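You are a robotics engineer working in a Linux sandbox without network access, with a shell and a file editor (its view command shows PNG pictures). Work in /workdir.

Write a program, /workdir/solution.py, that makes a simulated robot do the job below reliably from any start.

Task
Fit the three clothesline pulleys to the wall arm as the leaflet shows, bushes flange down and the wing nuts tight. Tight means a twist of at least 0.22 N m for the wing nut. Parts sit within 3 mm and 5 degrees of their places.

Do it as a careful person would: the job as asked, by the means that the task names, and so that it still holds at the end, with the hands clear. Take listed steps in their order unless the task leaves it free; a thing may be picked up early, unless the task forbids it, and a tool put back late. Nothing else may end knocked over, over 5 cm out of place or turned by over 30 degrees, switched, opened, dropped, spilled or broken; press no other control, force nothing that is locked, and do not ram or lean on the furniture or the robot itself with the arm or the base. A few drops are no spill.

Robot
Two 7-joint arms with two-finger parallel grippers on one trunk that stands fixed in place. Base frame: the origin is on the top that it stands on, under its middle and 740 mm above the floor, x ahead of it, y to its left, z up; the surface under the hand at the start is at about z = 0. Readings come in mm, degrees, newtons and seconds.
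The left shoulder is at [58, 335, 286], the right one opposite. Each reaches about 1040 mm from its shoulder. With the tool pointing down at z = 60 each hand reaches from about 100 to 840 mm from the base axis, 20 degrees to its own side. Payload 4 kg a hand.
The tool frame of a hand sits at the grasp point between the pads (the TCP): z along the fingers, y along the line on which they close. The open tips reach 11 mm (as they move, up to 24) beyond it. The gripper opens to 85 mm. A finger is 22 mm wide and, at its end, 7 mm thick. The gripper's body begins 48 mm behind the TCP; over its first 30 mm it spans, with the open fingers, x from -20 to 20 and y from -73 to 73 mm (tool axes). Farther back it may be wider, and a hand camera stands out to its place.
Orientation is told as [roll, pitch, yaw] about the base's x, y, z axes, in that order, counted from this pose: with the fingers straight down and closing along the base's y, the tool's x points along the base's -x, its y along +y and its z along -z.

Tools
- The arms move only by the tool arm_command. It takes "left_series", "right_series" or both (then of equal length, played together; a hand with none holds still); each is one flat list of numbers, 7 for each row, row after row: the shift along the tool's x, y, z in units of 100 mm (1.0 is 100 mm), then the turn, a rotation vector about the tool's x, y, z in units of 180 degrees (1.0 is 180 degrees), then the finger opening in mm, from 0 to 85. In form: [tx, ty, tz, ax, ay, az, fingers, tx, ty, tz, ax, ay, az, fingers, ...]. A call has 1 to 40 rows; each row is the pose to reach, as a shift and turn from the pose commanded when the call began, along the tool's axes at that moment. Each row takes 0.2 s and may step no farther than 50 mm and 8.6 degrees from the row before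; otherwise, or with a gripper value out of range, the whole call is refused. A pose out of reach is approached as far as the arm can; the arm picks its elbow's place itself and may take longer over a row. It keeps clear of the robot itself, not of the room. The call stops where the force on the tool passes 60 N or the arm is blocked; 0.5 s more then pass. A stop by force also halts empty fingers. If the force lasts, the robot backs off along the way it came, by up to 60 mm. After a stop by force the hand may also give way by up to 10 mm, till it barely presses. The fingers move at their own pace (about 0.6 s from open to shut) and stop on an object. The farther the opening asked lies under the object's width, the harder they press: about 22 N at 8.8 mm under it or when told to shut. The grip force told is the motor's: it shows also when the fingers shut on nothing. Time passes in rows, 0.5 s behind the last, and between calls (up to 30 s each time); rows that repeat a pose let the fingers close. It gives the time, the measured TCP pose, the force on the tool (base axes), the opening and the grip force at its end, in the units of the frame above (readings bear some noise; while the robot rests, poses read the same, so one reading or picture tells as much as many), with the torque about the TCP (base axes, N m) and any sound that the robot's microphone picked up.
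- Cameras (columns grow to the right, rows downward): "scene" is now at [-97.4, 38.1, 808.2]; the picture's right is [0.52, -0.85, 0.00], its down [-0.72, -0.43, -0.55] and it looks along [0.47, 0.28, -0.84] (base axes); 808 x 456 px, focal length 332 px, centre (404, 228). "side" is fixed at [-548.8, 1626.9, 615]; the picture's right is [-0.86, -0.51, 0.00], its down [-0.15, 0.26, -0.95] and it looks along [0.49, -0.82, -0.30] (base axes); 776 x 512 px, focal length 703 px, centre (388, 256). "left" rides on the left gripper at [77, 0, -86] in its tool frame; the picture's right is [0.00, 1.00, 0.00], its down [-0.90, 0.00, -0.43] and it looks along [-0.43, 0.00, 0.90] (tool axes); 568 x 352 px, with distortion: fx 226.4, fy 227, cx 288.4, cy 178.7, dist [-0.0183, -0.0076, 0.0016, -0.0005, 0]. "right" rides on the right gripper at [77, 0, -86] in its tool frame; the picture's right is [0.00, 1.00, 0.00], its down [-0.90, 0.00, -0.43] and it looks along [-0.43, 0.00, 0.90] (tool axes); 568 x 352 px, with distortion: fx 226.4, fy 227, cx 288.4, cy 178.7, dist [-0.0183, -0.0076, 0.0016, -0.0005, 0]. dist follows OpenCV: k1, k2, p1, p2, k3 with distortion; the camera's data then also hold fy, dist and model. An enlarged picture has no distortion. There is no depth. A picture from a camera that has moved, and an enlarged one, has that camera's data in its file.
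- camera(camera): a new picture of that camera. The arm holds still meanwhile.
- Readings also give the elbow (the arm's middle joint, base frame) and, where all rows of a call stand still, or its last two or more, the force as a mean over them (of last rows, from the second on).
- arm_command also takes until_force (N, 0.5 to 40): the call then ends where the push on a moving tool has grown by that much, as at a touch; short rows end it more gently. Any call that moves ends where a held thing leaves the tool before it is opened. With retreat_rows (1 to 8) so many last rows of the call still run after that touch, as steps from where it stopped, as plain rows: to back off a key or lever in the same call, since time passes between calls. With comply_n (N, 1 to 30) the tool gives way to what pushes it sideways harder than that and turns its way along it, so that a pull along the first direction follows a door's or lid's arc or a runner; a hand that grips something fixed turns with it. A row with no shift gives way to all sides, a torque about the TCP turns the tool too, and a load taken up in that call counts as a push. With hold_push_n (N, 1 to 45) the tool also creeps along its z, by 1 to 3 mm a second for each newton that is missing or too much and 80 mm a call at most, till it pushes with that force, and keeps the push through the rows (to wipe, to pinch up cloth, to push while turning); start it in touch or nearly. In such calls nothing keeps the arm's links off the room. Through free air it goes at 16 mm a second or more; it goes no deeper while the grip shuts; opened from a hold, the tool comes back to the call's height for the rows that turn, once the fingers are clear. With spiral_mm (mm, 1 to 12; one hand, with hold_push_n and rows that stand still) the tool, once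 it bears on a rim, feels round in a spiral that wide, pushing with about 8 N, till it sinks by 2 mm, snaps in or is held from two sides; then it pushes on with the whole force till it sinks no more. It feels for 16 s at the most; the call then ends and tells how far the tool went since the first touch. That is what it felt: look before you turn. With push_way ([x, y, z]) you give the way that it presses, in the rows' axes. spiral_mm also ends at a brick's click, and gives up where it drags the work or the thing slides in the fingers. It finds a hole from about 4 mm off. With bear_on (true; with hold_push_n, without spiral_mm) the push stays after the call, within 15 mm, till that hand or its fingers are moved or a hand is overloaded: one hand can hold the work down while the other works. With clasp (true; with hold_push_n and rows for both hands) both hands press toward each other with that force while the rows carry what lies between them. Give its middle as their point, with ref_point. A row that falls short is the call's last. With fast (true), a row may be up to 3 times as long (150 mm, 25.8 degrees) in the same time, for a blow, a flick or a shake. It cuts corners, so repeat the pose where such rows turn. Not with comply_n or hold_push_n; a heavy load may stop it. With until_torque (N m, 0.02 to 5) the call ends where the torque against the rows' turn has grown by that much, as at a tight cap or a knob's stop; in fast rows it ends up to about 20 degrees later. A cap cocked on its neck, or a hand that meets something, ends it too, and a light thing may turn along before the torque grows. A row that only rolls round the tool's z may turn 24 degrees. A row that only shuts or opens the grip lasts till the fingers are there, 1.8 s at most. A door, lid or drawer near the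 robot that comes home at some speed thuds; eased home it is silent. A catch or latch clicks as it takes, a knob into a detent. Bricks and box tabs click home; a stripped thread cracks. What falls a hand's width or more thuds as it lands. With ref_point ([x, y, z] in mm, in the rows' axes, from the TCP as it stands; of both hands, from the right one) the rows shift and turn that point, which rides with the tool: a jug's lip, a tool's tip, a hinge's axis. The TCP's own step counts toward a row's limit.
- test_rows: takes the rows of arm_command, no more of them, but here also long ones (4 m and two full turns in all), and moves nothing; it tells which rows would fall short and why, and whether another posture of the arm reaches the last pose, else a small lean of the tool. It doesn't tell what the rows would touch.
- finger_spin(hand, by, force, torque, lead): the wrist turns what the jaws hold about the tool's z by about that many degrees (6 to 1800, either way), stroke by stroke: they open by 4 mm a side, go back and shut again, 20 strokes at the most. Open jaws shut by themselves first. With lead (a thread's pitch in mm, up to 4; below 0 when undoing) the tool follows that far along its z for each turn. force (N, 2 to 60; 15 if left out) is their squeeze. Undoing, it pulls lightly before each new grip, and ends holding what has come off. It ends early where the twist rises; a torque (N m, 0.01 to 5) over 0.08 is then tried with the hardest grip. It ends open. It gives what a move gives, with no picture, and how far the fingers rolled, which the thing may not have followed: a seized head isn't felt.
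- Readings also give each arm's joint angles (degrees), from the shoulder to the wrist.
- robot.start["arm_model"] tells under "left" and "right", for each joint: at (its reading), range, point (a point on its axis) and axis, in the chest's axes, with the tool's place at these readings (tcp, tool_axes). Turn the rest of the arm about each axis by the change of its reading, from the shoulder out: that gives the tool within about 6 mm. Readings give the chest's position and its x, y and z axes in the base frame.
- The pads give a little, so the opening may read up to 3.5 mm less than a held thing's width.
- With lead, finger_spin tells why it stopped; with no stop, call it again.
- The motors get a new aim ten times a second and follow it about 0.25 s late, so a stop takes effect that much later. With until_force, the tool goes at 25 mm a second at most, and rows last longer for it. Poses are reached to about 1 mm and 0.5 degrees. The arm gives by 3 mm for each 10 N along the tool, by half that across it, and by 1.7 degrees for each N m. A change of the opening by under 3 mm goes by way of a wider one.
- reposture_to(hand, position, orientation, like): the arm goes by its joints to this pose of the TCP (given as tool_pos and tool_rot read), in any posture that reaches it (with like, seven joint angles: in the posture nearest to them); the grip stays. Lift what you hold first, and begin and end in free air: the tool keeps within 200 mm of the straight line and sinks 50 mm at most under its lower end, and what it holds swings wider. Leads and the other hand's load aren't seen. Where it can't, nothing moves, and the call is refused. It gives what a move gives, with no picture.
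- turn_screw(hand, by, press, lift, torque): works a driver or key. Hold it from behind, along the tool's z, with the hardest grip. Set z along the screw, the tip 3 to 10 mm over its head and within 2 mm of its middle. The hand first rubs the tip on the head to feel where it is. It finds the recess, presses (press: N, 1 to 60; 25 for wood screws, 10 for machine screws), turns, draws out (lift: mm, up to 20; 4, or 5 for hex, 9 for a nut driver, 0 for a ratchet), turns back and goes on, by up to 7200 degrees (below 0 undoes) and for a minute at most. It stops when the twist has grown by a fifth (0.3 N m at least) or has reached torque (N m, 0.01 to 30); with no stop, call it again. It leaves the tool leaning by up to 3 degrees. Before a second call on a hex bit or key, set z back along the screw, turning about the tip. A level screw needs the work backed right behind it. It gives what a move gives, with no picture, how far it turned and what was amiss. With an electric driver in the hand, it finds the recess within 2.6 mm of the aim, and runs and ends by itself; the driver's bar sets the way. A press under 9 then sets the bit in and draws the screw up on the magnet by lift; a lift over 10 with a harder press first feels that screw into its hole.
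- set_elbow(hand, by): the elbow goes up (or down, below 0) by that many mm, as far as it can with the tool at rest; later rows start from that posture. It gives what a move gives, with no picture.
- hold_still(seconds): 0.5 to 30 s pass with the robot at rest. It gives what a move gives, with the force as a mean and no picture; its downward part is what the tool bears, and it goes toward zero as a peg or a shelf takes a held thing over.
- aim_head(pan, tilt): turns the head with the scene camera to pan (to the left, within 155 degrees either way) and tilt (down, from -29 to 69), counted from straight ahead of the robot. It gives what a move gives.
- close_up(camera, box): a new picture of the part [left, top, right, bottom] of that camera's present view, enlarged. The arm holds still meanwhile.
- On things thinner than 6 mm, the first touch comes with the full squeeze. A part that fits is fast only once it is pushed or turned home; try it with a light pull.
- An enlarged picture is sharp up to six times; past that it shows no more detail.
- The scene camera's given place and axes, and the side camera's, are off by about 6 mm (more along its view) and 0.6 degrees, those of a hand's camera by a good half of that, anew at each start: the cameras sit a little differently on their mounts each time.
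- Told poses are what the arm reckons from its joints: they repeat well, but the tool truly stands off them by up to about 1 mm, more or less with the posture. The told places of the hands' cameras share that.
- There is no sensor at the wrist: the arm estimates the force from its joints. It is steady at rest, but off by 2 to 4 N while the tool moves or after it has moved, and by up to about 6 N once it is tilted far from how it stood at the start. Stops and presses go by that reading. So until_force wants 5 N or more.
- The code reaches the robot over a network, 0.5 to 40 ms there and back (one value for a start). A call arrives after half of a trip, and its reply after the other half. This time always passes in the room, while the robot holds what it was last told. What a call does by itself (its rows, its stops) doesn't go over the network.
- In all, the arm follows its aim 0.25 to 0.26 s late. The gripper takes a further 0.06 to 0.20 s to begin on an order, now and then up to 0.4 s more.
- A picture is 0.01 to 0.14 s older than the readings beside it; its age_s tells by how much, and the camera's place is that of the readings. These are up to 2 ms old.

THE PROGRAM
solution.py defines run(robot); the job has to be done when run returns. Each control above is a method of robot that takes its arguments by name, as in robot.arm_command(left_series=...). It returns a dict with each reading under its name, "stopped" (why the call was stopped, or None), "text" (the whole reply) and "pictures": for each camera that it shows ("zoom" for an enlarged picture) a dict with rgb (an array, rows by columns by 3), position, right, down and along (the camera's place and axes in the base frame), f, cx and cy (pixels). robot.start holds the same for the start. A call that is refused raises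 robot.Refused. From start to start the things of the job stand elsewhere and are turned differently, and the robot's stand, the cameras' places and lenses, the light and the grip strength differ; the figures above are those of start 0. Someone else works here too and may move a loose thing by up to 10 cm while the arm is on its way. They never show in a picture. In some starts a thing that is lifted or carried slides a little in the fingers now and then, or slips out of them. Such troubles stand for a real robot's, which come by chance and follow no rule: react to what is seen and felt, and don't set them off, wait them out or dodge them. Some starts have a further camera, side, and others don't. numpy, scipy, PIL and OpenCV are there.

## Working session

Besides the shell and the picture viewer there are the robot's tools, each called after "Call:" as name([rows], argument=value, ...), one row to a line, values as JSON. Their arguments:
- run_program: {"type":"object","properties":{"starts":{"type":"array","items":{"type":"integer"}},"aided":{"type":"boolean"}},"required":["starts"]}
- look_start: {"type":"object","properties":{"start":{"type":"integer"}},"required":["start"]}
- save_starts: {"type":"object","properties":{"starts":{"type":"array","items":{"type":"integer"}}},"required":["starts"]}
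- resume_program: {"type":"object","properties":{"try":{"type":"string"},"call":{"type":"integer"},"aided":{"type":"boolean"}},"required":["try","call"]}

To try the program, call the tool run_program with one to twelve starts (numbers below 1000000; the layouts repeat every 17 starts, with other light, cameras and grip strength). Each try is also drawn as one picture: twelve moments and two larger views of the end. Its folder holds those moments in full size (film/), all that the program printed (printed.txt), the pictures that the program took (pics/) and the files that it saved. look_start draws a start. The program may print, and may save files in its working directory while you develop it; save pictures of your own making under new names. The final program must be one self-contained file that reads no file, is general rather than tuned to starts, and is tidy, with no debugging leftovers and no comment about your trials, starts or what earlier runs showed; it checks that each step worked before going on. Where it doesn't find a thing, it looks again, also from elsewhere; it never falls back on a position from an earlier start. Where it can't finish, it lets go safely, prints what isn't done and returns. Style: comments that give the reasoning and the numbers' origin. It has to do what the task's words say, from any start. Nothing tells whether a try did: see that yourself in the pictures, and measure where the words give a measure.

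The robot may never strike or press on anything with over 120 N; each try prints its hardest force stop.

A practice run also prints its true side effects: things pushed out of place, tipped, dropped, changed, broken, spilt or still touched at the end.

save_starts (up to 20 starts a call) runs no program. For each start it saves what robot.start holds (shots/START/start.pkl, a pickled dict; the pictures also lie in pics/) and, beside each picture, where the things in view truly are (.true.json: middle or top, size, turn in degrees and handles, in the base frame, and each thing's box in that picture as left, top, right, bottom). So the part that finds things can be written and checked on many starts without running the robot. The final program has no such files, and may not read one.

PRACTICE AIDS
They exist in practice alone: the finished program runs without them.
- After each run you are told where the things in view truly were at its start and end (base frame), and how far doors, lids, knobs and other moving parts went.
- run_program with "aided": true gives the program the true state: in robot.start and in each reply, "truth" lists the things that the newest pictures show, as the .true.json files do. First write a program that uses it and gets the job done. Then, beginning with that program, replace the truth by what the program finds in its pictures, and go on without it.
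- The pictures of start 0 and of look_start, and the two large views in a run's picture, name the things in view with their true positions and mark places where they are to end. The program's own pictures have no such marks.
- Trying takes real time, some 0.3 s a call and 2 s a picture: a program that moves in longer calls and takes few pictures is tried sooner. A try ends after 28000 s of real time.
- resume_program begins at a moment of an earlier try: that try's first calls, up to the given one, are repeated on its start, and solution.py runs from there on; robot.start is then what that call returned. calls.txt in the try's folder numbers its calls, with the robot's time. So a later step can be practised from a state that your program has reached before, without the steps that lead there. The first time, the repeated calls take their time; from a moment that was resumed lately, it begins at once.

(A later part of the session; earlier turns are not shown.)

Call:
run_program(starts=[129,138,139,140,141,142,143,144,145,146,147,148], aided=false)

```text
start 129: the program ran to its end; ended at 1453 s after 873 calls; force stops 0; side effects: none; picture: runs/033_start129/film.png
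truly, at the start (base frame, mm): wall arm middle [325.0, 285.0, 40.0], turned 178.0 degrees; flanged bush middle [202.0, 389.0, 12.0], turned -173.0 degrees; pulley sheave middle [321.0, 118.0, 9.0], turned 34.0 degrees; line guard middle [273.0, -40.0, 18.0], turned -173.0 degrees; flanged bush middle [446.0, 538.0, 12.0], turned -174.0 degrees; pulley sheave middle [233.0, 487.0, 9.0], turned -176.0 degrees; line guard middle [432.0, -192.0, 18.0], turned 148.0 degrees; flanged bush middle [102.0, 466.0, 12.0], turned 31.0 degrees; pulley sheave middle [132.0, 556.0, 9.0], turned -104.0 degrees; line guard middle [444.0, -53.0, 18.0], turned -11.0 degrees; wing nut middle [308.0, -189.0, 11.0], turned 155.0 degrees; wing nut middle [407.0, 54.0, 11.0], turned 148.0 degrees; wing nut middle [204.0, -240.0, 11.0], turned 47.0 degrees; leaflet middle [605.0, 301.0, 133.0], turned -89.0 degrees
truly, at the end (base frame, mm): wall arm middle [324.0, 247.0, 40.0], turned 179.0 degrees; flanged bush middle [197.0, 248.0, 28.0], turned 70.0 degrees; pulley sheave middle [197.0, 249.0, 28.0], turned 77.0 degrees; line guard middle [408.0, 247.0, 27.0], turned 180.0 degrees; flanged bush middle [407.0, 247.0, 28.0], turned 142.0 degrees; pulley sheave middle [303.0, 248.0, 28.0], turned 152.0 degrees; line guard middle [196.0, 248.0, 27.0], turned 0.0 degrees; flanged bush middle [302.0, 248.0, 28.0], turned 42.0 degrees; pulley sheave middle [407.0, 248.0, 28.0], turned -155.0 degrees; line guard middle [301.0, 248.0, 27.0], turned 180.0 degrees; wing nut middle [302.0, 248.0, 56.0], turned 120.0 degrees; wing nut middle [197.0, 249.0, 56.0], turned 131.0 degrees; wing nut middle [407.0, 247.0, 56.0], turned 27.0 degrees; leaflet middle [605.0, 301.0, 133.0], turned -89.0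 degrees
Trying anew: the fingers did not close on the bush.
Trying anew: reposture_to was refused: it found no way there; nothing moved.
Trying anew: reposture_to was refused: it found no way there; nothing moved.
Trying anew: reposture_to was refused: it found no way there; nothing moved.
Trying anew: reposture_to was refused: it found no way there; nothing moved.
Trying anew: reposture_to was refused: it found no way there; nothing moved.
Trying anew: reposture_to was refused: it found no way there; nothing moved.
Trying anew: reposture_to was refused: it found no way there; nothing moved.
Trying anew: reposture_to was refused: it found no way there; nothing moved.
Trying anew: reposture_to was refused: it found no way there; nothing moved.
Trying anew: reposture_to was refused: it found no way there; nothing moved.
Trying anew: reposture_to was refused: it found no way there; nothing moved.
Trying anew: reposture_to was refused: it found no way there; nothing moved.
Trying anew: reposture_to was refused: it found no way there; nothing moved.
Trying anew: reposture_to was refused: it found no way there; nothing moved.
Trying anew: the guard has left the left hand.
All three pulleys are fitted and tight.

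start 138: the program ran to its end; ended at 1160 s after 675 calls; force stops 0; side effects: none; picture: runs/033_start138/film.png
truly, at the start (base frame, mm): wall arm middle [304.0, 167.0, 40.0], turned -89.0 degrees; flanged bush middle [430.0, 160.0, 12.0], turned 42.0 degrees; pulley sheave middle [314.0, 416.0, 9.0], turned 18.0 degrees; line guard middle [121.0, 99.0, 18.0], turned -26.0 degrees; flanged bush middle [183.0, 79.0, 12.0], turned -165.0 degrees; pulley sheave middle [156.0, 234.0, 9.0], turned -90.0 degrees; line guard middle [355.0, -46.0, 18.0], turned 3.0 degrees; flanged bush middle [558.0, 401.0, 12.0], turned 33.0 degrees; pulley sheave middle [186.0, 472.0, 9.0], turned -159.0 degrees; line guard middle [244.0, -133.0, 18.0], turned -107.0 degrees; wing nut middle [378.0, -254.0, 11.0], turned 152.0 degrees; wing nut middle [409.0, 104.0, 11.0], turned 141.0 degrees; wing nut middle [421.0, -12.0, 11.0], turned -22.0 degrees; leaflet middle [586.0, 149.0, 133.0], turned -87.0 degrees
truly, at the end (base frame, mm): wall arm middle [308.0, 165.0, 40.0], turned -89.0 degrees; flanged bush middle [308.0, 142.0, 28.0], turned 28.0 degrees; pulley sheave middle [308.0, 142.0, 28.0], turned -98.0 degrees; line guard middle [306.0, 248.0, 27.0], turned -89.0 degrees; flanged bush middle [306.0, 248.0, 28.0], turned -125.0 degrees; pulley sheave middle [305.0, 248.0, 28.0], turned -130.0 degrees; line guard middle [308.0, 142.0, 27.0], turned 91.0 degrees; flanged bush middle [310.0, 37.0, 28.0], turned 5.0 degrees; pulley sheave middle [311.0, 37.0, 28.0], turned -151.0 degrees; line guard middle [311.0, 38.0, 27.0], turned -89.0 degrees; wing nut middle [308.0, 143.0, 56.0], turned 162.0 degrees; wing nut middle [306.0, 248.0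, 56.0], turned 137.0 degrees; wing nut middle [311.0, 38.0, 56.0], turned -32.0 degrees; leaflet middle [586.0, 149.0, 133.0], turned -87.0 degrees
Trying anew: the fingers did not close on the sheave.
All three pulleys are fitted and tight.

start 139: the program ran to its end; ended at 1135 s after 683 calls; force stops 0; side effects: none; picture: runs/033_start139/film.png
truly, at the start (base frame, mm): wall arm middle [228.0, 127.0, 40.0], turned -5.0 degrees; flanged bush middle [466.0, 221.0, 12.0], turned 86.0 degrees; pulley sheave middle [251.0, 316.0, 9.0], turned -50.0 degrees; line guard middle [274.0, -337.0, 18.0], turned -145.0 degrees; flanged bush middle [405.0, 452.0, 12.0], turned -73.0 degrees; pulley sheave middle [338.0, 10.0, 9.0], turned 155.0 degrees; line guard middle [464.0, 93.0, 18.0], turned 82.0 degrees; flanged bush middle [323.0, 292.0, 12.0], turned 108.0 degrees; pulley sheave middle [382.0, 383.0, 9.0], turned 129.0 degrees; line guard middle [417.0, -107.0, 18.0], turned 81.0 degrees; wing nut middle [279.0, -176.0, 11.0], turned 19.0 degrees; wing nut middle [216.0, -89.0, 11.0], turned -39.0 degrees; wing nut middle [413.0, 4.0, 11.0], turned 128.0 degrees; leaflet middle [620.0, 108.0, 133.0], turned -90.0 degrees
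truly, at the end (base frame, mm): wall arm middle [229.0, 127.0, 40.0], turned -5.0 degrees; flanged bush middle [147.0, 135.0, 28.0], turned 98.0 degrees; pulley sheave middle [147.0, 135.0, 28.0], turned 17.0 degrees; line guard middle [252.0, 126.0, 27.0], turned -6.0 degrees; flanged bush middle [357.0, 117.0, 28.0], turned -168.0 degrees; pulley sheave middle [252.0, 126.0, 28.0], turned 162.0 degrees; line guard middle [356.0, 116.0, 27.0], turned -5.0 degrees; flanged bush middle [252.0, 126.0, 28.0], turned 47.0 degrees; pulley sheave middle [356.0, 116.0, 28.0], turned 32.0 degrees; line guard middle [147.0, 134.0, 27.0], turned 175.0 degrees; wing nut middle [252.0, 125.0, 56.0], turned 83.0 degrees; wing nut middle [147.0, 135.0, 56.0], turned -36.0 degrees; wing nut middle [356.0, 116.0, 56.0], turned 114.0 degrees
All three pulleys are fitted and tight.

start 140: the program ran to its end; ended at 1231 s after 718 calls; force stops 0; side effects: none; picture: runs/033_start140/film.png
truly, at the start (base frame, mm): wall arm middle [330.0, 335.0, 40.0], turned 131.0 degrees; flanged bush middle [606.0, 276.0, 12.0], turned 176.0 degrees; pulley sheave middle [439.0, 519.0, 9.0], turned -153.0 degrees; line guard middle [30.0, 118.0, 18.0], turned 13.0 degrees; flanged bush middle [255.0, 87.0, 12.0], turned 173.0 degrees; pulley sheave middle [370.0, 136.0, 9.0], turned 42.0 degrees; line guard middle [139.0, 178.0, 18.0], turned 143.0 degrees; flanged bush middle [505.0, 319.0, 12.0], turned -49.0 degrees; pulley sheave middle [654.0, 219.0, 9.0], turned 46.0 degrees; line guard middle [507.0, 132.0, 18.0], turned 142.0 degrees; wing nut middle [-74.0, -143.0, 11.0], turned 10.0 degrees; wing nut middle [42.0, -210.0, 11.0], turned -5.0 degrees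; wing nut middle [213.0, 124.0, 11.0], turned -12.0 degrees; leaflet middle [508.0, -84.0, 133.0], turned -135.0 degrees
truly, at the end (base frame, mm): wall arm middle [366.0, 352.0, 40.0], turned 131.0 degrees; flanged bush middle [351.0, 369.0, 28.0], turned -173.0 degrees; pulley sheave middle [351.0, 369.0, 28.0], turned -158.0 degrees; line guard middle [420.0, 290.0, 27.0], turned -50.0 degrees; flanged bush middle [420.0, 290.0, 28.0], turned 125.0 degrees; pulley sheave middle [420.0, 290.0, 28.0], turned 81.0 degrees; line guard middle [282.0, 448.0, 27.0], turned 131.0 degrees; flanged bush middle [283.0, 449.0, 28.0], turned 1.0 degrees; pulley sheave middle [283.0, 449.0, 28.0], turned 37.0 degrees; line guard middle [351.0, 369.0, 27.0], turned -50.0 degrees; wing nut middle [351.0, 369.0, 56.0], turned 158.0 degrees; wing nut middle [282.0, 448.0, 56.0], turned -96.0 degrees; wing nut middle [419.0, 289.0, 56.0], turned 54.0 degrees; leaflet middle [508.0, -84.0, 133.0], turned -135.0 degrees
Trying anew: the fingers did not close on the bush.
All three pulleys are fitted and tight.

start 141: the program ran to its end; ended at 1258 s after 823 calls; force stops 0; side effects: none; picture: runs/033_start141/film.png
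truly, at the start (base frame, mm): wall arm middle [186.0, 176.0, 40.0], turned 172.0 degrees; flanged bush middle [60.0, 435.0, 12.0], turned -14.0 degrees; pulley sheave middle [467.0, 531.0, 9.0], turned 135.0 degrees; line guard middle [196.0, 49.0, 18.0], turned 139.0 degrees; flanged bush middle [324.0, 391.0, 12.0], turned -12.0 degrees; pulley sheave middle [355.0, 295.0, 9.0], turned -174.0 degrees; line guard middle [446.0, -192.0, 18.0], turned -51.0 degrees; flanged bush middle [210.0, 464.0, 12.0], turned -72.0 degrees; pulley sheave middle [217.0, 331.0, 9.0], turned 23.0 degrees; line guard middle [114.0, -222.0, 18.0], turned -143.0 degrees; wing nut middle [306.0, -145.0, 11.0], turned 20.0 degrees; wing nut middle [394.0, 92.0, 11.0], turned 139.0 degrees; wing nut middle [202.0, -106.0, 11.0], turned -104.0 degrees; leaflet middle [552.0, 110.0, 133.0], turned -84.0 degrees
truly, at the end (base frame, mm): wall arm middle [175.0, 136.0, 40.0], turned 172.0 degrees; flanged bush middle [49.0, 155.0, 28.0], turned -107.0 degrees; pulley sheave middle [257.0, 124.0, 28.0], turned 68.0 degrees; line guard middle [48.0, 155.0, 27.0], turned 171.0 degrees; flanged bush middle [257.0, 124.0, 28.0], turned -122.0 degrees; pulley sheave middle [50.0, 155.0, 28.0], turned 135.0 degrees; line guard middle [153.0, 139.0, 27.0], turned -8.0 degrees; flanged bush middle [153.0, 139.0, 28.0], turned -125.0 degrees; pulley sheave middle [153.0, 140.0, 28.0], turned 61.0 degrees; line guard middle [257.0, 124.0, 27.0], turned 172.0 degrees; wing nut middle [153.0, 139.0, 56.0], turned 36.0 degrees; wing nut middle [49.0, 154.0, 56.0], turned -155.0 degrees; wing nut middle [257.0, 124.0, 56.0], turned -130.0 degrees; leaflet middle [552.0, 110.0, 133.0], turned -84.0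 degrees
All three pulleys are fitted and tight.

start 142: the program ran to its end; ended at 1218 s after 705 calls; force stops 0; side effects: none; picture: runs/033_start142/film.png
truly, at the start (base frame, mm): wall arm middle [381.0, 145.0, 40.0], turned -87.0 degrees; flanged bush middle [396.0, 451.0, 12.0], turned -22.0 degrees; pulley sheave middle [478.0, 456.0, 9.0], turned 42.0 degrees; line guard middle [165.0, -76.0, 18.0], turned 145.0 degrees; flanged bush middle [198.0, 406.0, 12.0], turned 50.0 degrees; pulley sheave middle [263.0, 262.0, 9.0], turned -83.0 degrees; line guard middle [183.0, -231.0, 18.0], turned -136.0 degrees; flanged bush middle [255.0, 433.0, 12.0], turned 134.0 degrees; pulley sheave middle [315.0, 568.0, 9.0], turned 33.0 degrees; line guard middle [420.0, -103.0, 18.0], turned 110.0 degrees; wing nut middle [244.0, 31.0, 11.0], turned -27.0 degrees; wing nut middle [403.0, -286.0, 11.0], turned -62.0 degrees; wing nut middle [427.0, -217.0, 11.0], turned -18.0 degrees; leaflet middle [587.0, 166.0, 133.0], turned -84.0 degrees
truly, at the end (base frame, mm): wall arm middle [379.0, 146.0, 40.0], turned -87.0 degrees; flanged bush middle [379.0, 124.0, 28.0], turned -82.0 degrees; pulley sheave middle [374.0, 229.0, 28.0], turned 67.0 degrees; line guard middle [379.0, 123.0, 27.0], turned -87.0 degrees; flanged bush middle [375.0, 229.0, 28.0], turned 40.0 degrees; pulley sheave middle [385.0, 19.0, 28.0], turned -165.0 degrees; line guard middle [385.0, 18.0, 27.0], turned 93.0 degrees; flanged bush middle [385.0, 19.0, 28.0], turned 133.0 degrees; pulley sheave middle [379.0, 124.0, 28.0], turned -119.0 degrees; line guard middle [374.0, 228.0, 27.0], turned 93.0 degrees; wing nut middle [380.0, 124.0, 56.0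], turned -10.0 degrees; wing nut middle [375.0, 229.0, 56.0], turned 3.0 degrees; wing nut middle [385.0, 19.0, 56.0], turned -27.0 degrees; leaflet middle [587.0, 166.0, 133.0], turned -84.0 degrees
Trying anew: the bush has left the right hand.
Trying anew: the fingers did not close on the guard.
Trying anew: the guard has left the left hand.
All three pulleys are fitted and tight.

start 143: the program ran to its end; ended at 1129 s after 678 calls; force stops 0; side effects: none; picture: runs/033_start143/film.png
truly, at the start (base frame, mm): wall arm middle [335.0, 270.0, 40.0], turned -2.0 degrees; flanged bush middle [369.0, 454.0, 12.0], turned -99.0 degrees; pulley sheave middle [335.0, 674.0, 9.0], turned -77.0 degrees; line guard middle [252.0, 78.0, 18.0], turned 75.0 degrees; flanged bush middle [365.0, 543.0, 12.0], turned -63.0 degrees; pulley sheave middle [229.0, 651.0, 9.0], turned 51.0 degrees; line guard middle [271.0, -85.0, 18.0], turned 154.0 degrees; flanged bush middle [450.0, 459.0, 12.0], turned -156.0 degrees; pulley sheave middle [312.0, 362.0, 9.0], turned 5.0 degrees; line guard middle [446.0, 65.0, 18.0], turned 166.0 degrees; wing nut middle [367.0, 18.0, 11.0], turned 110.0 degrees; wing nut middle [110.0, 97.0, 11.0], turned -153.0 degrees; wing nut middle [510.0, -151.0, 11.0], turned -31.0 degrees; leaflet middle [619.0, 250.0, 133.0], turned -90.0 degrees
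truly, at the end (base frame, mm): wall arm middle [335.0, 270.0, 40.0], turned -2.0 degrees; flanged bush middle [358.0, 269.0, 28.0], turned -147.0 degrees; pulley sheave middle [358.0, 269.0, 28.0], turned -93.0 degrees; line guard middle [359.0, 269.0, 27.0], turned 178.0 degrees; flanged bush middle [463.0, 266.0, 28.0], turned -95.0 degrees; pulley sheave middle [463.0, 266.0, 28.0], turned 31.0 degrees; line guard middle [464.0, 266.0, 27.0], turned 178.0 degrees; flanged bush middle [254.0, 274.0, 28.0], turned 53.0 degrees; pulley sheave middle [254.0, 274.0, 28.0], turned 3.0 degrees; line guard middle [253.0, 274.0, 27.0], turned 178.0 degrees; wing nut middle [463.0, 266.0, 56.0], turned -173.0 degrees; wing nut middle [253.0, 273.0, 56.0], turned 43.0 degrees; wing nut middle [358.0, 270.0, 56.0], turned -111.0 degrees; leaflet middle [619.0, 250.0, 133.0], turned -90.0 degrees
All three pulleys are fitted and tight.

start 144: the program ran to its end; ended at 1390 s after 825 calls; force stops 0; side effects: none; picture: runs/033_start144/film.png
truly, at the start (base frame, mm): wall arm middle [327.0, 61.0, 40.0], turned -88.0 degrees; flanged bush middle [220.0, 238.0, 12.0], turned 60.0 degrees; pulley sheave middle [445.0, 491.0, 9.0], turned 95.0 degrees; line guard middle [447.0, 289.0, 18.0], turned -117.0 degrees; flanged bush middle [303.0, 569.0, 12.0], turned 138.0 degrees; pulley sheave middle [405.0, 390.0, 9.0], turned -115.0 degrees; line guard middle [446.0, 124.0, 18.0], turned 71.0 degrees; flanged bush middle [632.0, 473.0, 12.0], turned -159.0 degrees; pulley sheave middle [299.0, 362.0, 9.0], turned 116.0 degrees; line guard middle [226.0, -225.0, 18.0], turned -23.0 degrees; wing nut middle [437.0, -2.0, 11.0], turned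 29.0 degrees; wing nut middle [219.0, -59.0, 11.0], turned -76.0 degrees; wing nut middle [240.0, -133.0, 11.0], turned 95.0 degrees; leaflet middle [619.0, 200.0, 133.0], turned -90.0 degrees
truly, at the end (base frame, mm): wall arm middle [327.0, 63.0, 40.0], turned -89.0 degrees; flanged bush middle [327.0, 40.0, 28.0], turned 31.0 degrees; pulley sheave middle [327.0, 40.0, 28.0], turned 53.0 degrees; line guard middle [325.0, 145.0, 27.0], turned 91.0 degrees; flanged bush middle [324.0, 145.0, 28.0], turned -29.0 degrees; pulley sheave middle [329.0, -65.0, 28.0], turned -161.0 degrees; line guard middle [327.0, 41.0, 27.0], turned 91.0 degrees; flanged bush middle [329.0, -64.0, 28.0], turned 144.0 degrees; pulley sheave middle [324.0, 145.0, 28.0], turned 131.0 degrees; line guard middle [330.0, -64.0, 27.0], turned 91.0 degrees; wing nut middle [330.0, -64.0, 56.0], turned 14.0 degrees; wing nut middle [325.0, 146.0, 56.0], turned -77.0 degrees; wing nut middle [327.0, 41.0, 56.0], turned 152.0 degrees
Trying anew: the guard has left the left hand.
Trying anew: the guard has left the left hand.
All three pulleys are fitted and tight.

start 145: the program ran to its end; ended at 1197 s after 715 calls; force stops 0; side effects: none; picture: runs/033_start145/film.png
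truly, at the start (base frame, mm): wall arm middle [285.0, 181.0, 40.0], turned -91.0 degrees; flanged bush middle [432.0, 467.0, 12.0], turned -101.0 degrees; pulley sheave middle [418.0, 229.0, 9.0], turned -114.0 degrees; line guard middle [132.0, 55.0, 18.0], turned 64.0 degrees; flanged bush middle [132.0, 256.0, 12.0], turned 89.0 degrees; pulley sheave middle [313.0, 416.0, 9.0], turned -171.0 degrees; line guard middle [392.0, 63.0, 18.0], turned 139.0 degrees; flanged bush middle [379.0, 161.0, 12.0], turned -3.0 degrees; pulley sheave middle [97.0, 428.0, 9.0], turned 37.0 degrees; line guard middle [81.0, -105.0, 18.0], turned 19.0 degrees; wing nut middle [509.0, -186.0, 11.0], turned -42.0 degrees; wing nut middle [385.0, -157.0, 11.0], turned -132.0 degrees; wing nut middle [243.0, -100.0, 11.0], turned -9.0 degrees; leaflet middle [569.0, 150.0, 133.0], turned -90.0 degrees
truly, at the end (base frame, mm): wall arm middle [284.0, 180.0, 40.0], turned -91.0 degrees; flanged bush middle [281.0, 53.0, 28.0], turned 178.0 degrees; pulley sheave middle [282.0, 53.0, 28.0], turned -54.0 degrees; line guard middle [282.0, 53.0, 27.0], turned 89.0 degrees; flanged bush middle [283.0, 158.0, 28.0], turned 79.0 degrees; pulley sheave middle [283.0, 158.0, 28.0], turned 89.0 degrees; line guard middle [284.0, 158.0, 27.0], turned 89.0 degrees; flanged bush middle [285.0, 263.0, 28.0], turned -19.0 degrees; pulley sheave middle [285.0, 263.0, 28.0], turned -43.0 degrees; line guard middle [285.0, 263.0, 27.0], turned 89.0 degrees; wing nut middle [283.0, 158.0, 56.0], turned -15.0 degrees; wing nut middle [285.0, 263.0, 56.0], turned -77.0 degrees; wing nut middle [282.0, 53.0, 56.0], turned -32.0 degrees; leaflet middle [569.0, 150.0, 133.0], turned -90.0 degrees
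Trying anew: the fingers did not close on the bush.
Trying anew: the bush has left the left hand.
All three pulleys are fitted and tight.

start 146: the program ran to its end; ended at 1162 s after 672 calls; force stops 0; side effects: none; picture: runs/033_start146/film.png
truly, at the start (base frame, mm): wall arm middle [325.0, 285.0, 40.0], turned 178.0 degrees; flanged bush middle [202.0, 389.0, 12.0], turned -173.0 degrees; pulley sheave middle [321.0, 118.0, 9.0], turned 34.0 degrees; line guard middle [273.0, -40.0, 18.0], turned -173.0 degrees; flanged bush middle [446.0, 538.0, 12.0], turned -174.0 degrees; pulley sheave middle [233.0, 487.0, 9.0], turned -176.0 degrees; line guard middle [432.0, -192.0, 18.0], turned 148.0 degrees; flanged bush middle [102.0, 466.0, 12.0], turned 31.0 degrees; pulley sheave middle [132.0, 556.0, 9.0], turned -104.0 degrees; line guard middle [444.0, -53.0, 18.0], turned -11.0 degrees; wing nut middle [308.0, -188.0, 11.0], turned 155.0 degrees; wing nut middle [407.0, 55.0, 11.0], turned 148.0 degrees; wing nut middle [204.0, -240.0, 11.0], turned 47.0 degrees; leaflet middle [605.0, 301.0, 133.0], turned -89.0 degrees
truly, at the end (base frame, mm): wall arm middle [325.0, 247.0, 40.0], turned 179.0 degrees; flanged bush middle [197.0, 250.0, 28.0], turned 174.0 degrees; pulley sheave middle [197.0, 250.0, 28.0], turned 76.0 degrees; line guard middle [303.0, 248.0, 27.0], turned 178.0 degrees; flanged bush middle [407.0, 245.0, 28.0], turned 152.0 degrees; pulley sheave middle [302.0, 248.0, 28.0], turned 169.0 degrees; line guard middle [197.0, 250.0, 27.0], turned -2.0 degrees; flanged bush middle [302.0, 248.0, 28.0], turned 26.0 degrees; pulley sheave middle [407.0, 245.0, 28.0], turned -168.0 degrees; line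 guard middle [408.0, 245.0, 27.0], turned -1.0 degrees; wing nut middle [302.0, 248.0, 56.0], turned 149.0 degrees; wing nut middle [197.0, 251.0, 56.0], turned 121.0 degrees; wing nut middle [407.0, 245.0, 56.0], turned 113.0 degrees; leaflet middle [605.0, 301.0, 133.0], turned -89.0 degrees
All three pulleys are fitted and tight.

start 147: the program ran to its end; ended at 1212 s after 709 calls; force stops 0; side effects: none; picture: runs/033_start147/film.png
truly, at the start (base frame, mm): wall arm middle [375.0, 105.0, 40.0], turned 102.0 degrees; flanged bush middle [582.0, 406.0, 12.0], turned 179.0 degrees; pulley sheave middle [115.0, 205.0, 9.0], turned 128.0 degrees; line guard middle [180.0, 122.0, 18.0], turned -120.0 degrees; pulley sheave middle [323.0, 458.0, 9.0], turned -130.0 degrees; line guard middle [207.0, -30.0, 18.0], turned 164.0 degrees; flanged bush middle [258.0, 300.0, 12.0], turned -65.0 degrees; pulley sheave middle [420.0, 379.0, 9.0], turned 110.0 degrees; line guard middle [151.0, -130.0, 18.0], turned 1.0 degrees; wing nut middle [208.0, 242.0, 11.0], turned 38.0 degrees; wing nut middle [132.0, -33.0, 11.0], turned 33.0 degrees; wing nut middle [384.0, -134.0, 11.0], turned -166.0 degrees; leaflet middle [591.0, 77.0, 133.0], turned -93.0 degrees
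truly, at the end (base frame, mm): wall arm middle [375.0, 105.0, 40.0], turned 101.0 degrees; flanged bush middle [350.0, 230.0, 28.0], turned -175.0 degrees; pulley sheave middle [391.0, 25.0, 28.0], turned 8.0 degrees; line guard middle [371.0, 127.0, 27.0], turned -79.0 degrees; pulley sheave middle [351.0, 230.0, 28.0], turned -163.0 degrees; line guard middle [350.0, 230.0, 27.0], turned 101.0 degrees; flanged bush middle [370.0, 126.0, 28.0], turned -67.0 degrees; pulley sheave middle [370.0, 126.0, 28.0], turned 29.0 degrees; line guard middle [390.0, 24.0, 27.0], turned 101.0 degrees; wing nut middle [371.0, 127.0, 56.0], turned 70.0 degrees; wing nut middle [391.0, 24.0, 56.0], turned 23.0 degrees; wing nut middle [351.0, 230.0, 56.0], turned 173.0 degrees; leaflet middle [591.0, 77.0, 133.0], turned -93.0 degrees
Trying anew: the leaflet is not seen well.
Trying anew: the leaflet is not seen well.
Trying anew: the wing nut has left the right hand.
Trying anew: the wing nut has left the right hand.
All three pulleys are fitted and tight.

start 148: the program ran to its end; ended at 1230 s after 822 calls; force stops 0; side effects: none; picture: runs/033_start148/film.png
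truly, at the start (base frame, mm): wall arm middle [228.0, 118.0, 40.0], turned 17.0 degrees; flanged bush middle [348.0, 525.0, 12.0], turned 4.0 degrees; pulley sheave middle [213.0, 576.0, 9.0], turned -4.0 degrees; line guard middle [363.0, -30.0, 18.0], turned 31.0 degrees; flanged bush middle [272.0, 255.0, 12.0], turned -56.0 degrees; pulley sheave middle [544.0, 562.0, 9.0], turned -72.0 degrees; line guard middle [574.0, -193.0, 18.0], turned 102.0 degrees; flanged bush middle [450.0, 305.0, 12.0], turned 68.0 degrees; pulley sheave middle [199.0, 317.0, 9.0], turned 24.0 degrees; line guard middle [454.0, -39.0, 18.0], turned 92.0 degrees; wing nut middle [118.0, -90.0, 11.0], turned -25.0 degrees; wing nut middle [396.0, -106.0, 11.0], turned 121.0 degrees; wing nut middle [480.0, 27.0, 11.0], turned -67.0 degrees; leaflet middle [619.0, 200.0, 133.0], turned -90.0 degrees
truly, at the end (base frame, mm): wall arm middle [229.0, 118.0, 40.0], turned 17.0 degrees; flanged bush middle [351.0, 156.0, 28.0], turned -113.0 degrees; pulley sheave middle [251.0, 125.0, 28.0], turned 16.0 degrees; line guard middle [351.0, 157.0, 27.0], turned 17.0 degrees; flanged bush middle [151.0, 94.0, 28.0], turned -55.0 degrees; pulley sheave middle [352.0, 156.0, 28.0], turned 170.0 degrees; line guard middle [251.0, 125.0, 27.0], turned -163.0 degrees; flanged bush middle [251.0, 125.0, 28.0], turned -6.0 degrees; pulley sheave middle [150.0, 93.0, 28.0], turned -1.0 degrees; line guard middle [151.0, 93.0, 27.0], turned -163.0 degrees; wing nut middle [150.0, 93.0, 56.0], turned -77.0 degrees; wing nut middle [251.0, 125.0, 56.0], turned 144.0 degrees; wing nut middle [351.0, 156.0, 56.0], turned -140.0 degrees; leaflet middle [619.0, 200.0, 133.0], turned -90.0 degrees
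All three pulleys are fitted and tight.
```

View /workdir/runs/033_start147/film.png

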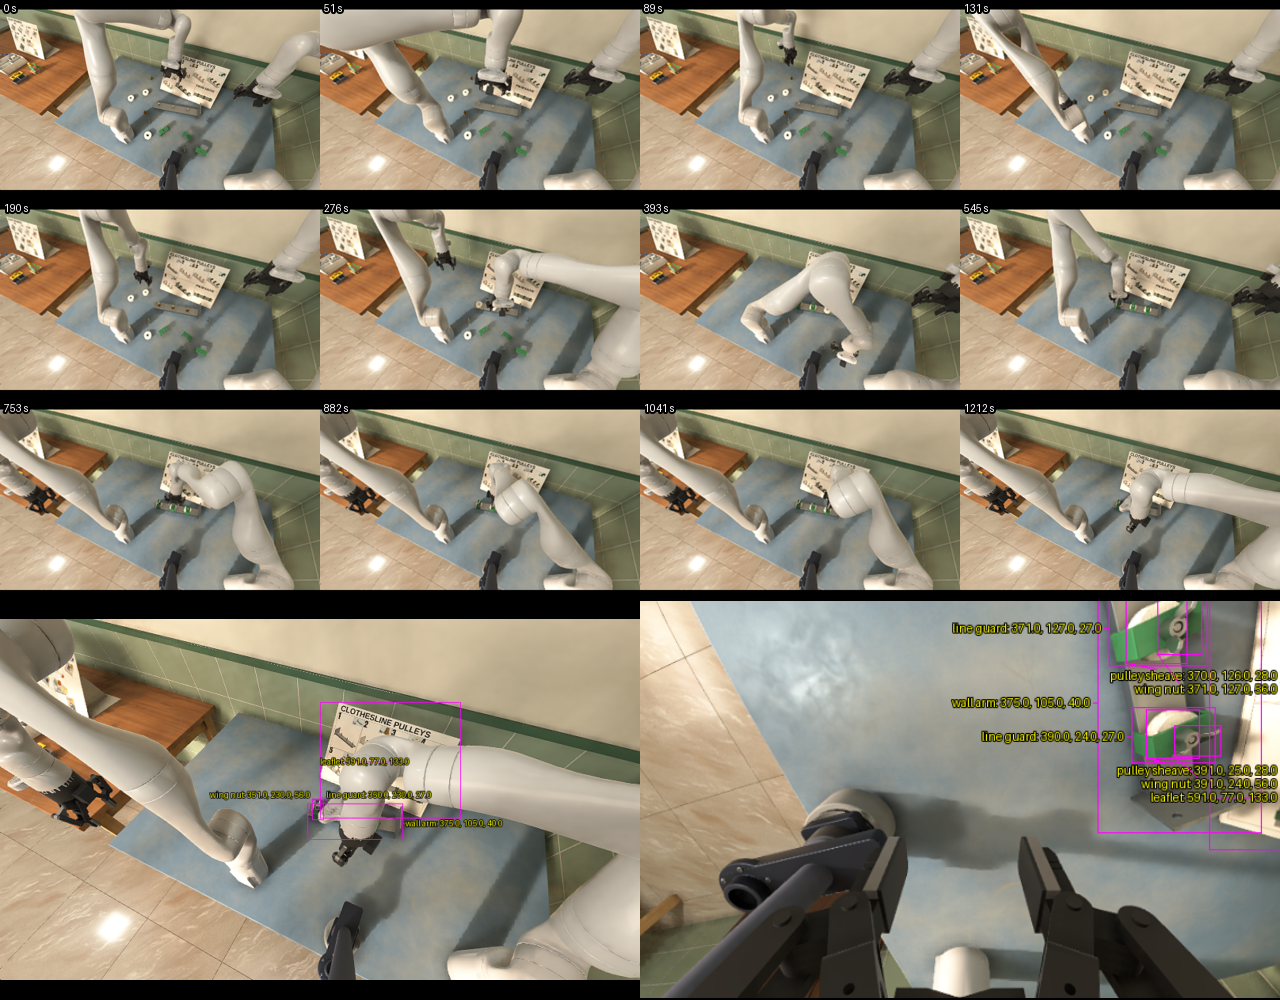

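```bash
cd /workdir && cp solution.py tmp/final_033.py && rm -rf tmp/src_033 && cp -r src tmp/src_033; grep -n -i "refus" runs/033_start129/calls.txt | head -30; sed -n 50,245p src/70_moves.py
```

```text
class Mover:
    def __init__(self, world, arms):
        self.world, self.arms = world, arms
        self.last = None    # the stance last gone to
        self.shunned = []   # stances at which, or on the way to which, something went wrong
        self.random = np.random.default_rng(0)

    def other(self, arm):
        return self.arms[1 - self.arms.index(arm)]

    def room_gaps(self, arm, balls):
        """For each posture's balls, how far they keep from all that is tall and stands fixed."""
        # The other arm's shoulder stays where it is, however that arm makes room.
        other = self.other(arm).hand
        fixed = np.vstack([MAST_BALLS, pedestal_balls(other), [*SHOULDERS[other] + 20 * Z, 54 + ARM_GAP]])
        own = ball_gaps(balls[..., LINK_BALLS:, :], pedestal_balls(arm.hand)).min(-1)
        balls = balls[..., 2:, :]  # nor can its own shoulder keep farther off
        return np.minimum(np.minimum(gaps(balls, self.world.room_solids()), ball_gaps(balls, fixed)).min(-1), own)

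    def stances(self, arm, routes, opening, clutter, load=None):
        """Checks routes. Each holds a hover pose, the working pose and others that are passed.

        The last joint cannot reach a span of 70 degrees, so poses that are turned by 60 at the
        most from one to the next prove that it can turn through them all.
        """
        if not routes:
            return []
        routes, found = np.array(routes), []
        carried, hand = carried_balls(opening, load), slice(LINK_BALLS, LINK_BALLS + len(hand_balls(opening)))
        for swivel in SWIVELS:
            joints = joints_for(arm.hand, routes.reshape(-1, 4, 4), swivel).reshape(len(routes), -1, 7)
            # Where the arm already stands, the limits give by 3 degrees and 3 mm, or it would dither.
            give = 3.0 * (np.abs(joints[:, 0] - arm.joints()).max(1) < 15)
            limits = joint_room(joints).min(1)
            usable = np.flatnonzero(limits + give >= 0)
            if not usable.size or any(stance.cost < 3 for stance in found):
                continue
            balls = arm_balls(arm.hand, *arm_at(arm.hand, joints[usable].reshape(-1, 7)), carried)
            over_table = (balls[:, hand, 2] - balls[:, hand, 3]).reshape(len(usable), -1).min(1)
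            near = gaps(balls[:, hand], clutter).reshape(len(usable), -1).min(1)
            room = self.room_gaps(arm, balls).reshape(len(usable), -1).min(1)
            costs = (np.maximum(12 - near, 0) + np.maximum(40 - room, 0) / 5 + np.maximum(4 - limits[usable], 0) / 2
                     + abs(swivel) / 10)
            for k in np.flatnonzero((over_table > 0) & (near > 1.5) & (room + give[usable] > ROOM_GAP)):
                hover, pose = routes[usable[k], :2]
                passed = balls.reshape(len(usable), -1, 4)[k]
                found.append(self.rated(Stance(arm, pose, hover, joints[usable[k], 0], passed, costs[k])))
        return found

    def airy_stances(self, arm, radii, rolls):
        joints = airy_joints(arm.hand, range(-150, 180, 25), radii, (220, 380), rolls)
        elbows, poses = arm_at(arm.hand, joints)
        balls = arm_balls(arm.hand, elbows, poses, arm.carried_balls())
        room = self.room_gaps(arm, balls)
        return [self.rated(Stance(arm, poses[k], poses[k], joints[k], balls[k], max(40 - room[k], 0) / 2))
                for k in np.flatnonzero(room > ROOM_GAP)]

    def switch_cost(self, arm):
        """The arm that worked last mostly has to make room for the other."""
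        return 7.0 if self.last and self.last.arm is not arm else 0.0

    def rated(self, stance):
        return stance._replace(cost=stance.cost + 15 * sum(alike(stance, old) for old in self.shunned))

    def effort(self, stance):
        return stance.cost + seconds(stance.arm.joints(), stance.joints) + self.switch_cost(stance.arm)

    def shun_last(self):
        if self.last:
            self.shunned.append(self.last)

    def spare_room(self, arm, joints, others, offsets=0.0):
        """For each posture, how much more than needed it keeps from room, other balls and clutter."""
        balls = arm_balls(arm.hand, *arm_at(arm.hand, joints), arm.carried_balls()) + offsets
        return np.array([self.room_gaps(arm, balls) - ROOM_GAP, ball_gaps(balls, others).min(1) - ARM_GAP,
                         (balls[..., 2] - balls[..., 3]).min(1) - CLUTTER_Z - 3])

    def route(self, stance, others, patience=0):
        """The quickest row of postures to the stance that avoids these balls; None if there is none.

        It passes through raised and airy postures and, with patience, through random ones near those.
        """
        arm, postures = stance.arm, [stance.arm.joints(), stance.joints]
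        between = []
        for joints, pose in zip(postures, (arm.pose(), stance.hover)):
            raised = np.array([shifted(pose, Z * rise) for rise in (60, 180)])
            bearings = heading(pose[:3, 3] - SHOULDERS[arm.hand]) + span(20, 20)
            between += [*(joints_for(arm.hand, raised, swivel) for swivel in SWIVELS),
                        airy_joints(arm.hand, bearings, (280, 450), (220, 380), [np.clip(joints[6], -140, 140)])]
        between = np.vstack(between)
        scattered = self.random.normal(self.random.choice([*postures, *between], 150 * patience), 15)
        between = np.vstack([between, scattered])
        between = between[(joint_room(between) >= 0) & (self.spare_room(arm, between, others) >= 0).all(0)]
        postures = np.vstack([postures, between[:120]])
        model_error = np.r_[arm.pose()[:3, 3] - arm_at(arm.hand, postures[:1])[1][0, :3, 3], 0]

        @lru_cache(None)
        def is_free(first, second):
            # In reposture_to all joints turn evenly; 2.5 degrees are 35 mm at full reach.
            change = postures[second] - postures[first]
            share = np.linspace(0, 1, 4 + int(np.abs(change).max() / 2.5))[:, None]
            joints = postures[first] + change * share
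            spare = self.spare_room(arm, joints, others, (1 - share[:, None]) * model_error * (first == 0))
            # An arm that stands too near to something may leave, but come no nearer.
            allowed = np.minimum(spare[:, :1] - 2, 0) if first == 0 else 0
            # reposture_to refuses a way on which the tool sinks by 50 mm.
            heights = arm_at(arm.hand, joints)[1][:, 2, 3]
            return (spare >= allowed).all() and heights.min() > heights[[0, -1]].min() - 40

        times = 1 + seconds(postures[:, None], postures)
        for _ in range(1500):
            before, way = dijkstra(times, indices=0, return_predecessors=True)[1], [1]
            if before[1] < 0:
                break
            while way[0]:
                way.insert(0, before[way[0]])
            blocked = next((leg for leg in zip(way, way[1:]) if not is_free(*leg)), None)
            if blocked is None:
                return list(postures[way])
            times[blocked] = times[blocked[::-1]] = np.inf
        return None

    def run_route(self, arm, postures):
        for start, end in zip(postures, postures[1:]):
            # reposture_to refuses wide arcs: one of 75 degrees stays within its 200 mm. With a
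            # load it also refuses some wide turns of the wrist, which it then takes in halves.
            try:
                if np.abs(end - start)[:6].max() < 75:
                    arm.reposture(end)
                    continue
            except Refusal:
                if np.abs(end - start).max() < 30:
                    raise
            self.run_route(arm, [start, (start + end) / 2, end])

    def rise(self, arm):
        """Goes straight up. Where the robot will not let hand or load pass its trunk, it steps away from that."""
        for _ in range(3):
            hover = hover_over(arm.aim, arm.carried_balls())
            with suppress(Shortfall):
                if hover[2, 3] > arm.aim[2, 3] + 6:
                    arm.move(hover, stride=12.0)
                return
            arm.feel(shifted(arm.aim, 20 * off_trunk(arm.aim[None, :3, 3])[1]))
        raise Trouble(f"the {arm.hand} hand cannot rise")

    def make_room(self, arm, stance):
        """Takes the arm well away from the other's stance; returns the other's route there, or None."""
        def drawback(parked):
            gap = ball_gaps(stance.balls, parked.balls)
            return self.effort(parked) - np.minimum(gap, 250).mean() / 20 - min(gap.min(), 100) / 5

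        parkings = sorted((parked for parked in self.airy_stances(arm, (280, 400), [0])
                           if ball_gaps(stance.balls, parked.balls).min() > ARM_GAP), key=drawback)
        for patience in (0, 2):
            if self.route(stance, NO_BALLS, patience):
                for parked in parkings[:4] if patience else parkings:
                    away = self.route(parked, stance.arm.balls(), patience)
                    way = away and self.route(stance, parked.balls, patience)
                    if way:
                        self.run_route(arm, away)
                        return way
        return None

    def travel(self, stances, drawback=None):
        """Goes to the hover of the best stance to which there is a way, and returns that stance."""
        for arm in self.arms:
            self.rise(arm)
        stances = sorted(stances, key=drawback or self.effort)
        for _ in range(5):
            if not stances:
                break
            self.last = stance = stances[0]
            other = self.other(stance.arm)
            wide_berth = other.balls() + (0, 0, 0, 2 * ARM_GAP)
            way = ball_gaps(stance.balls, wide_berth).min() > ARM_GAP and self.route(stance, wide_berth)
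            way = way or self.make_room(other, stance)
            if way:
                self.run_route(stance.arm, way)
                return stance
            self.shun_last()
            stances = [rest for rest in stances if not alike(rest, stance)]
        raise Trouble("no posture with a free way to it reaches the place")

    def approach(self, stances, look):
        """Goes to one of stances() and looks, and again if that shows things to be elsewhere."""
        found = stances()
        for _ in range(4):
            there = self.travel(found)
            look(there.arm)
            found = stances()
            # From this near, the hand can go on without a planned route.
            near = [stance for stance in found if alike(stance, there) and apart(stance.hover, there.hover) < 25]
            if near and min(map(self.effort, near)) < min(map(self.effort, found)) + 5:
                return min(near, key=self.effort)
        raise Trouble("the place is not where it is seen from afar")
```

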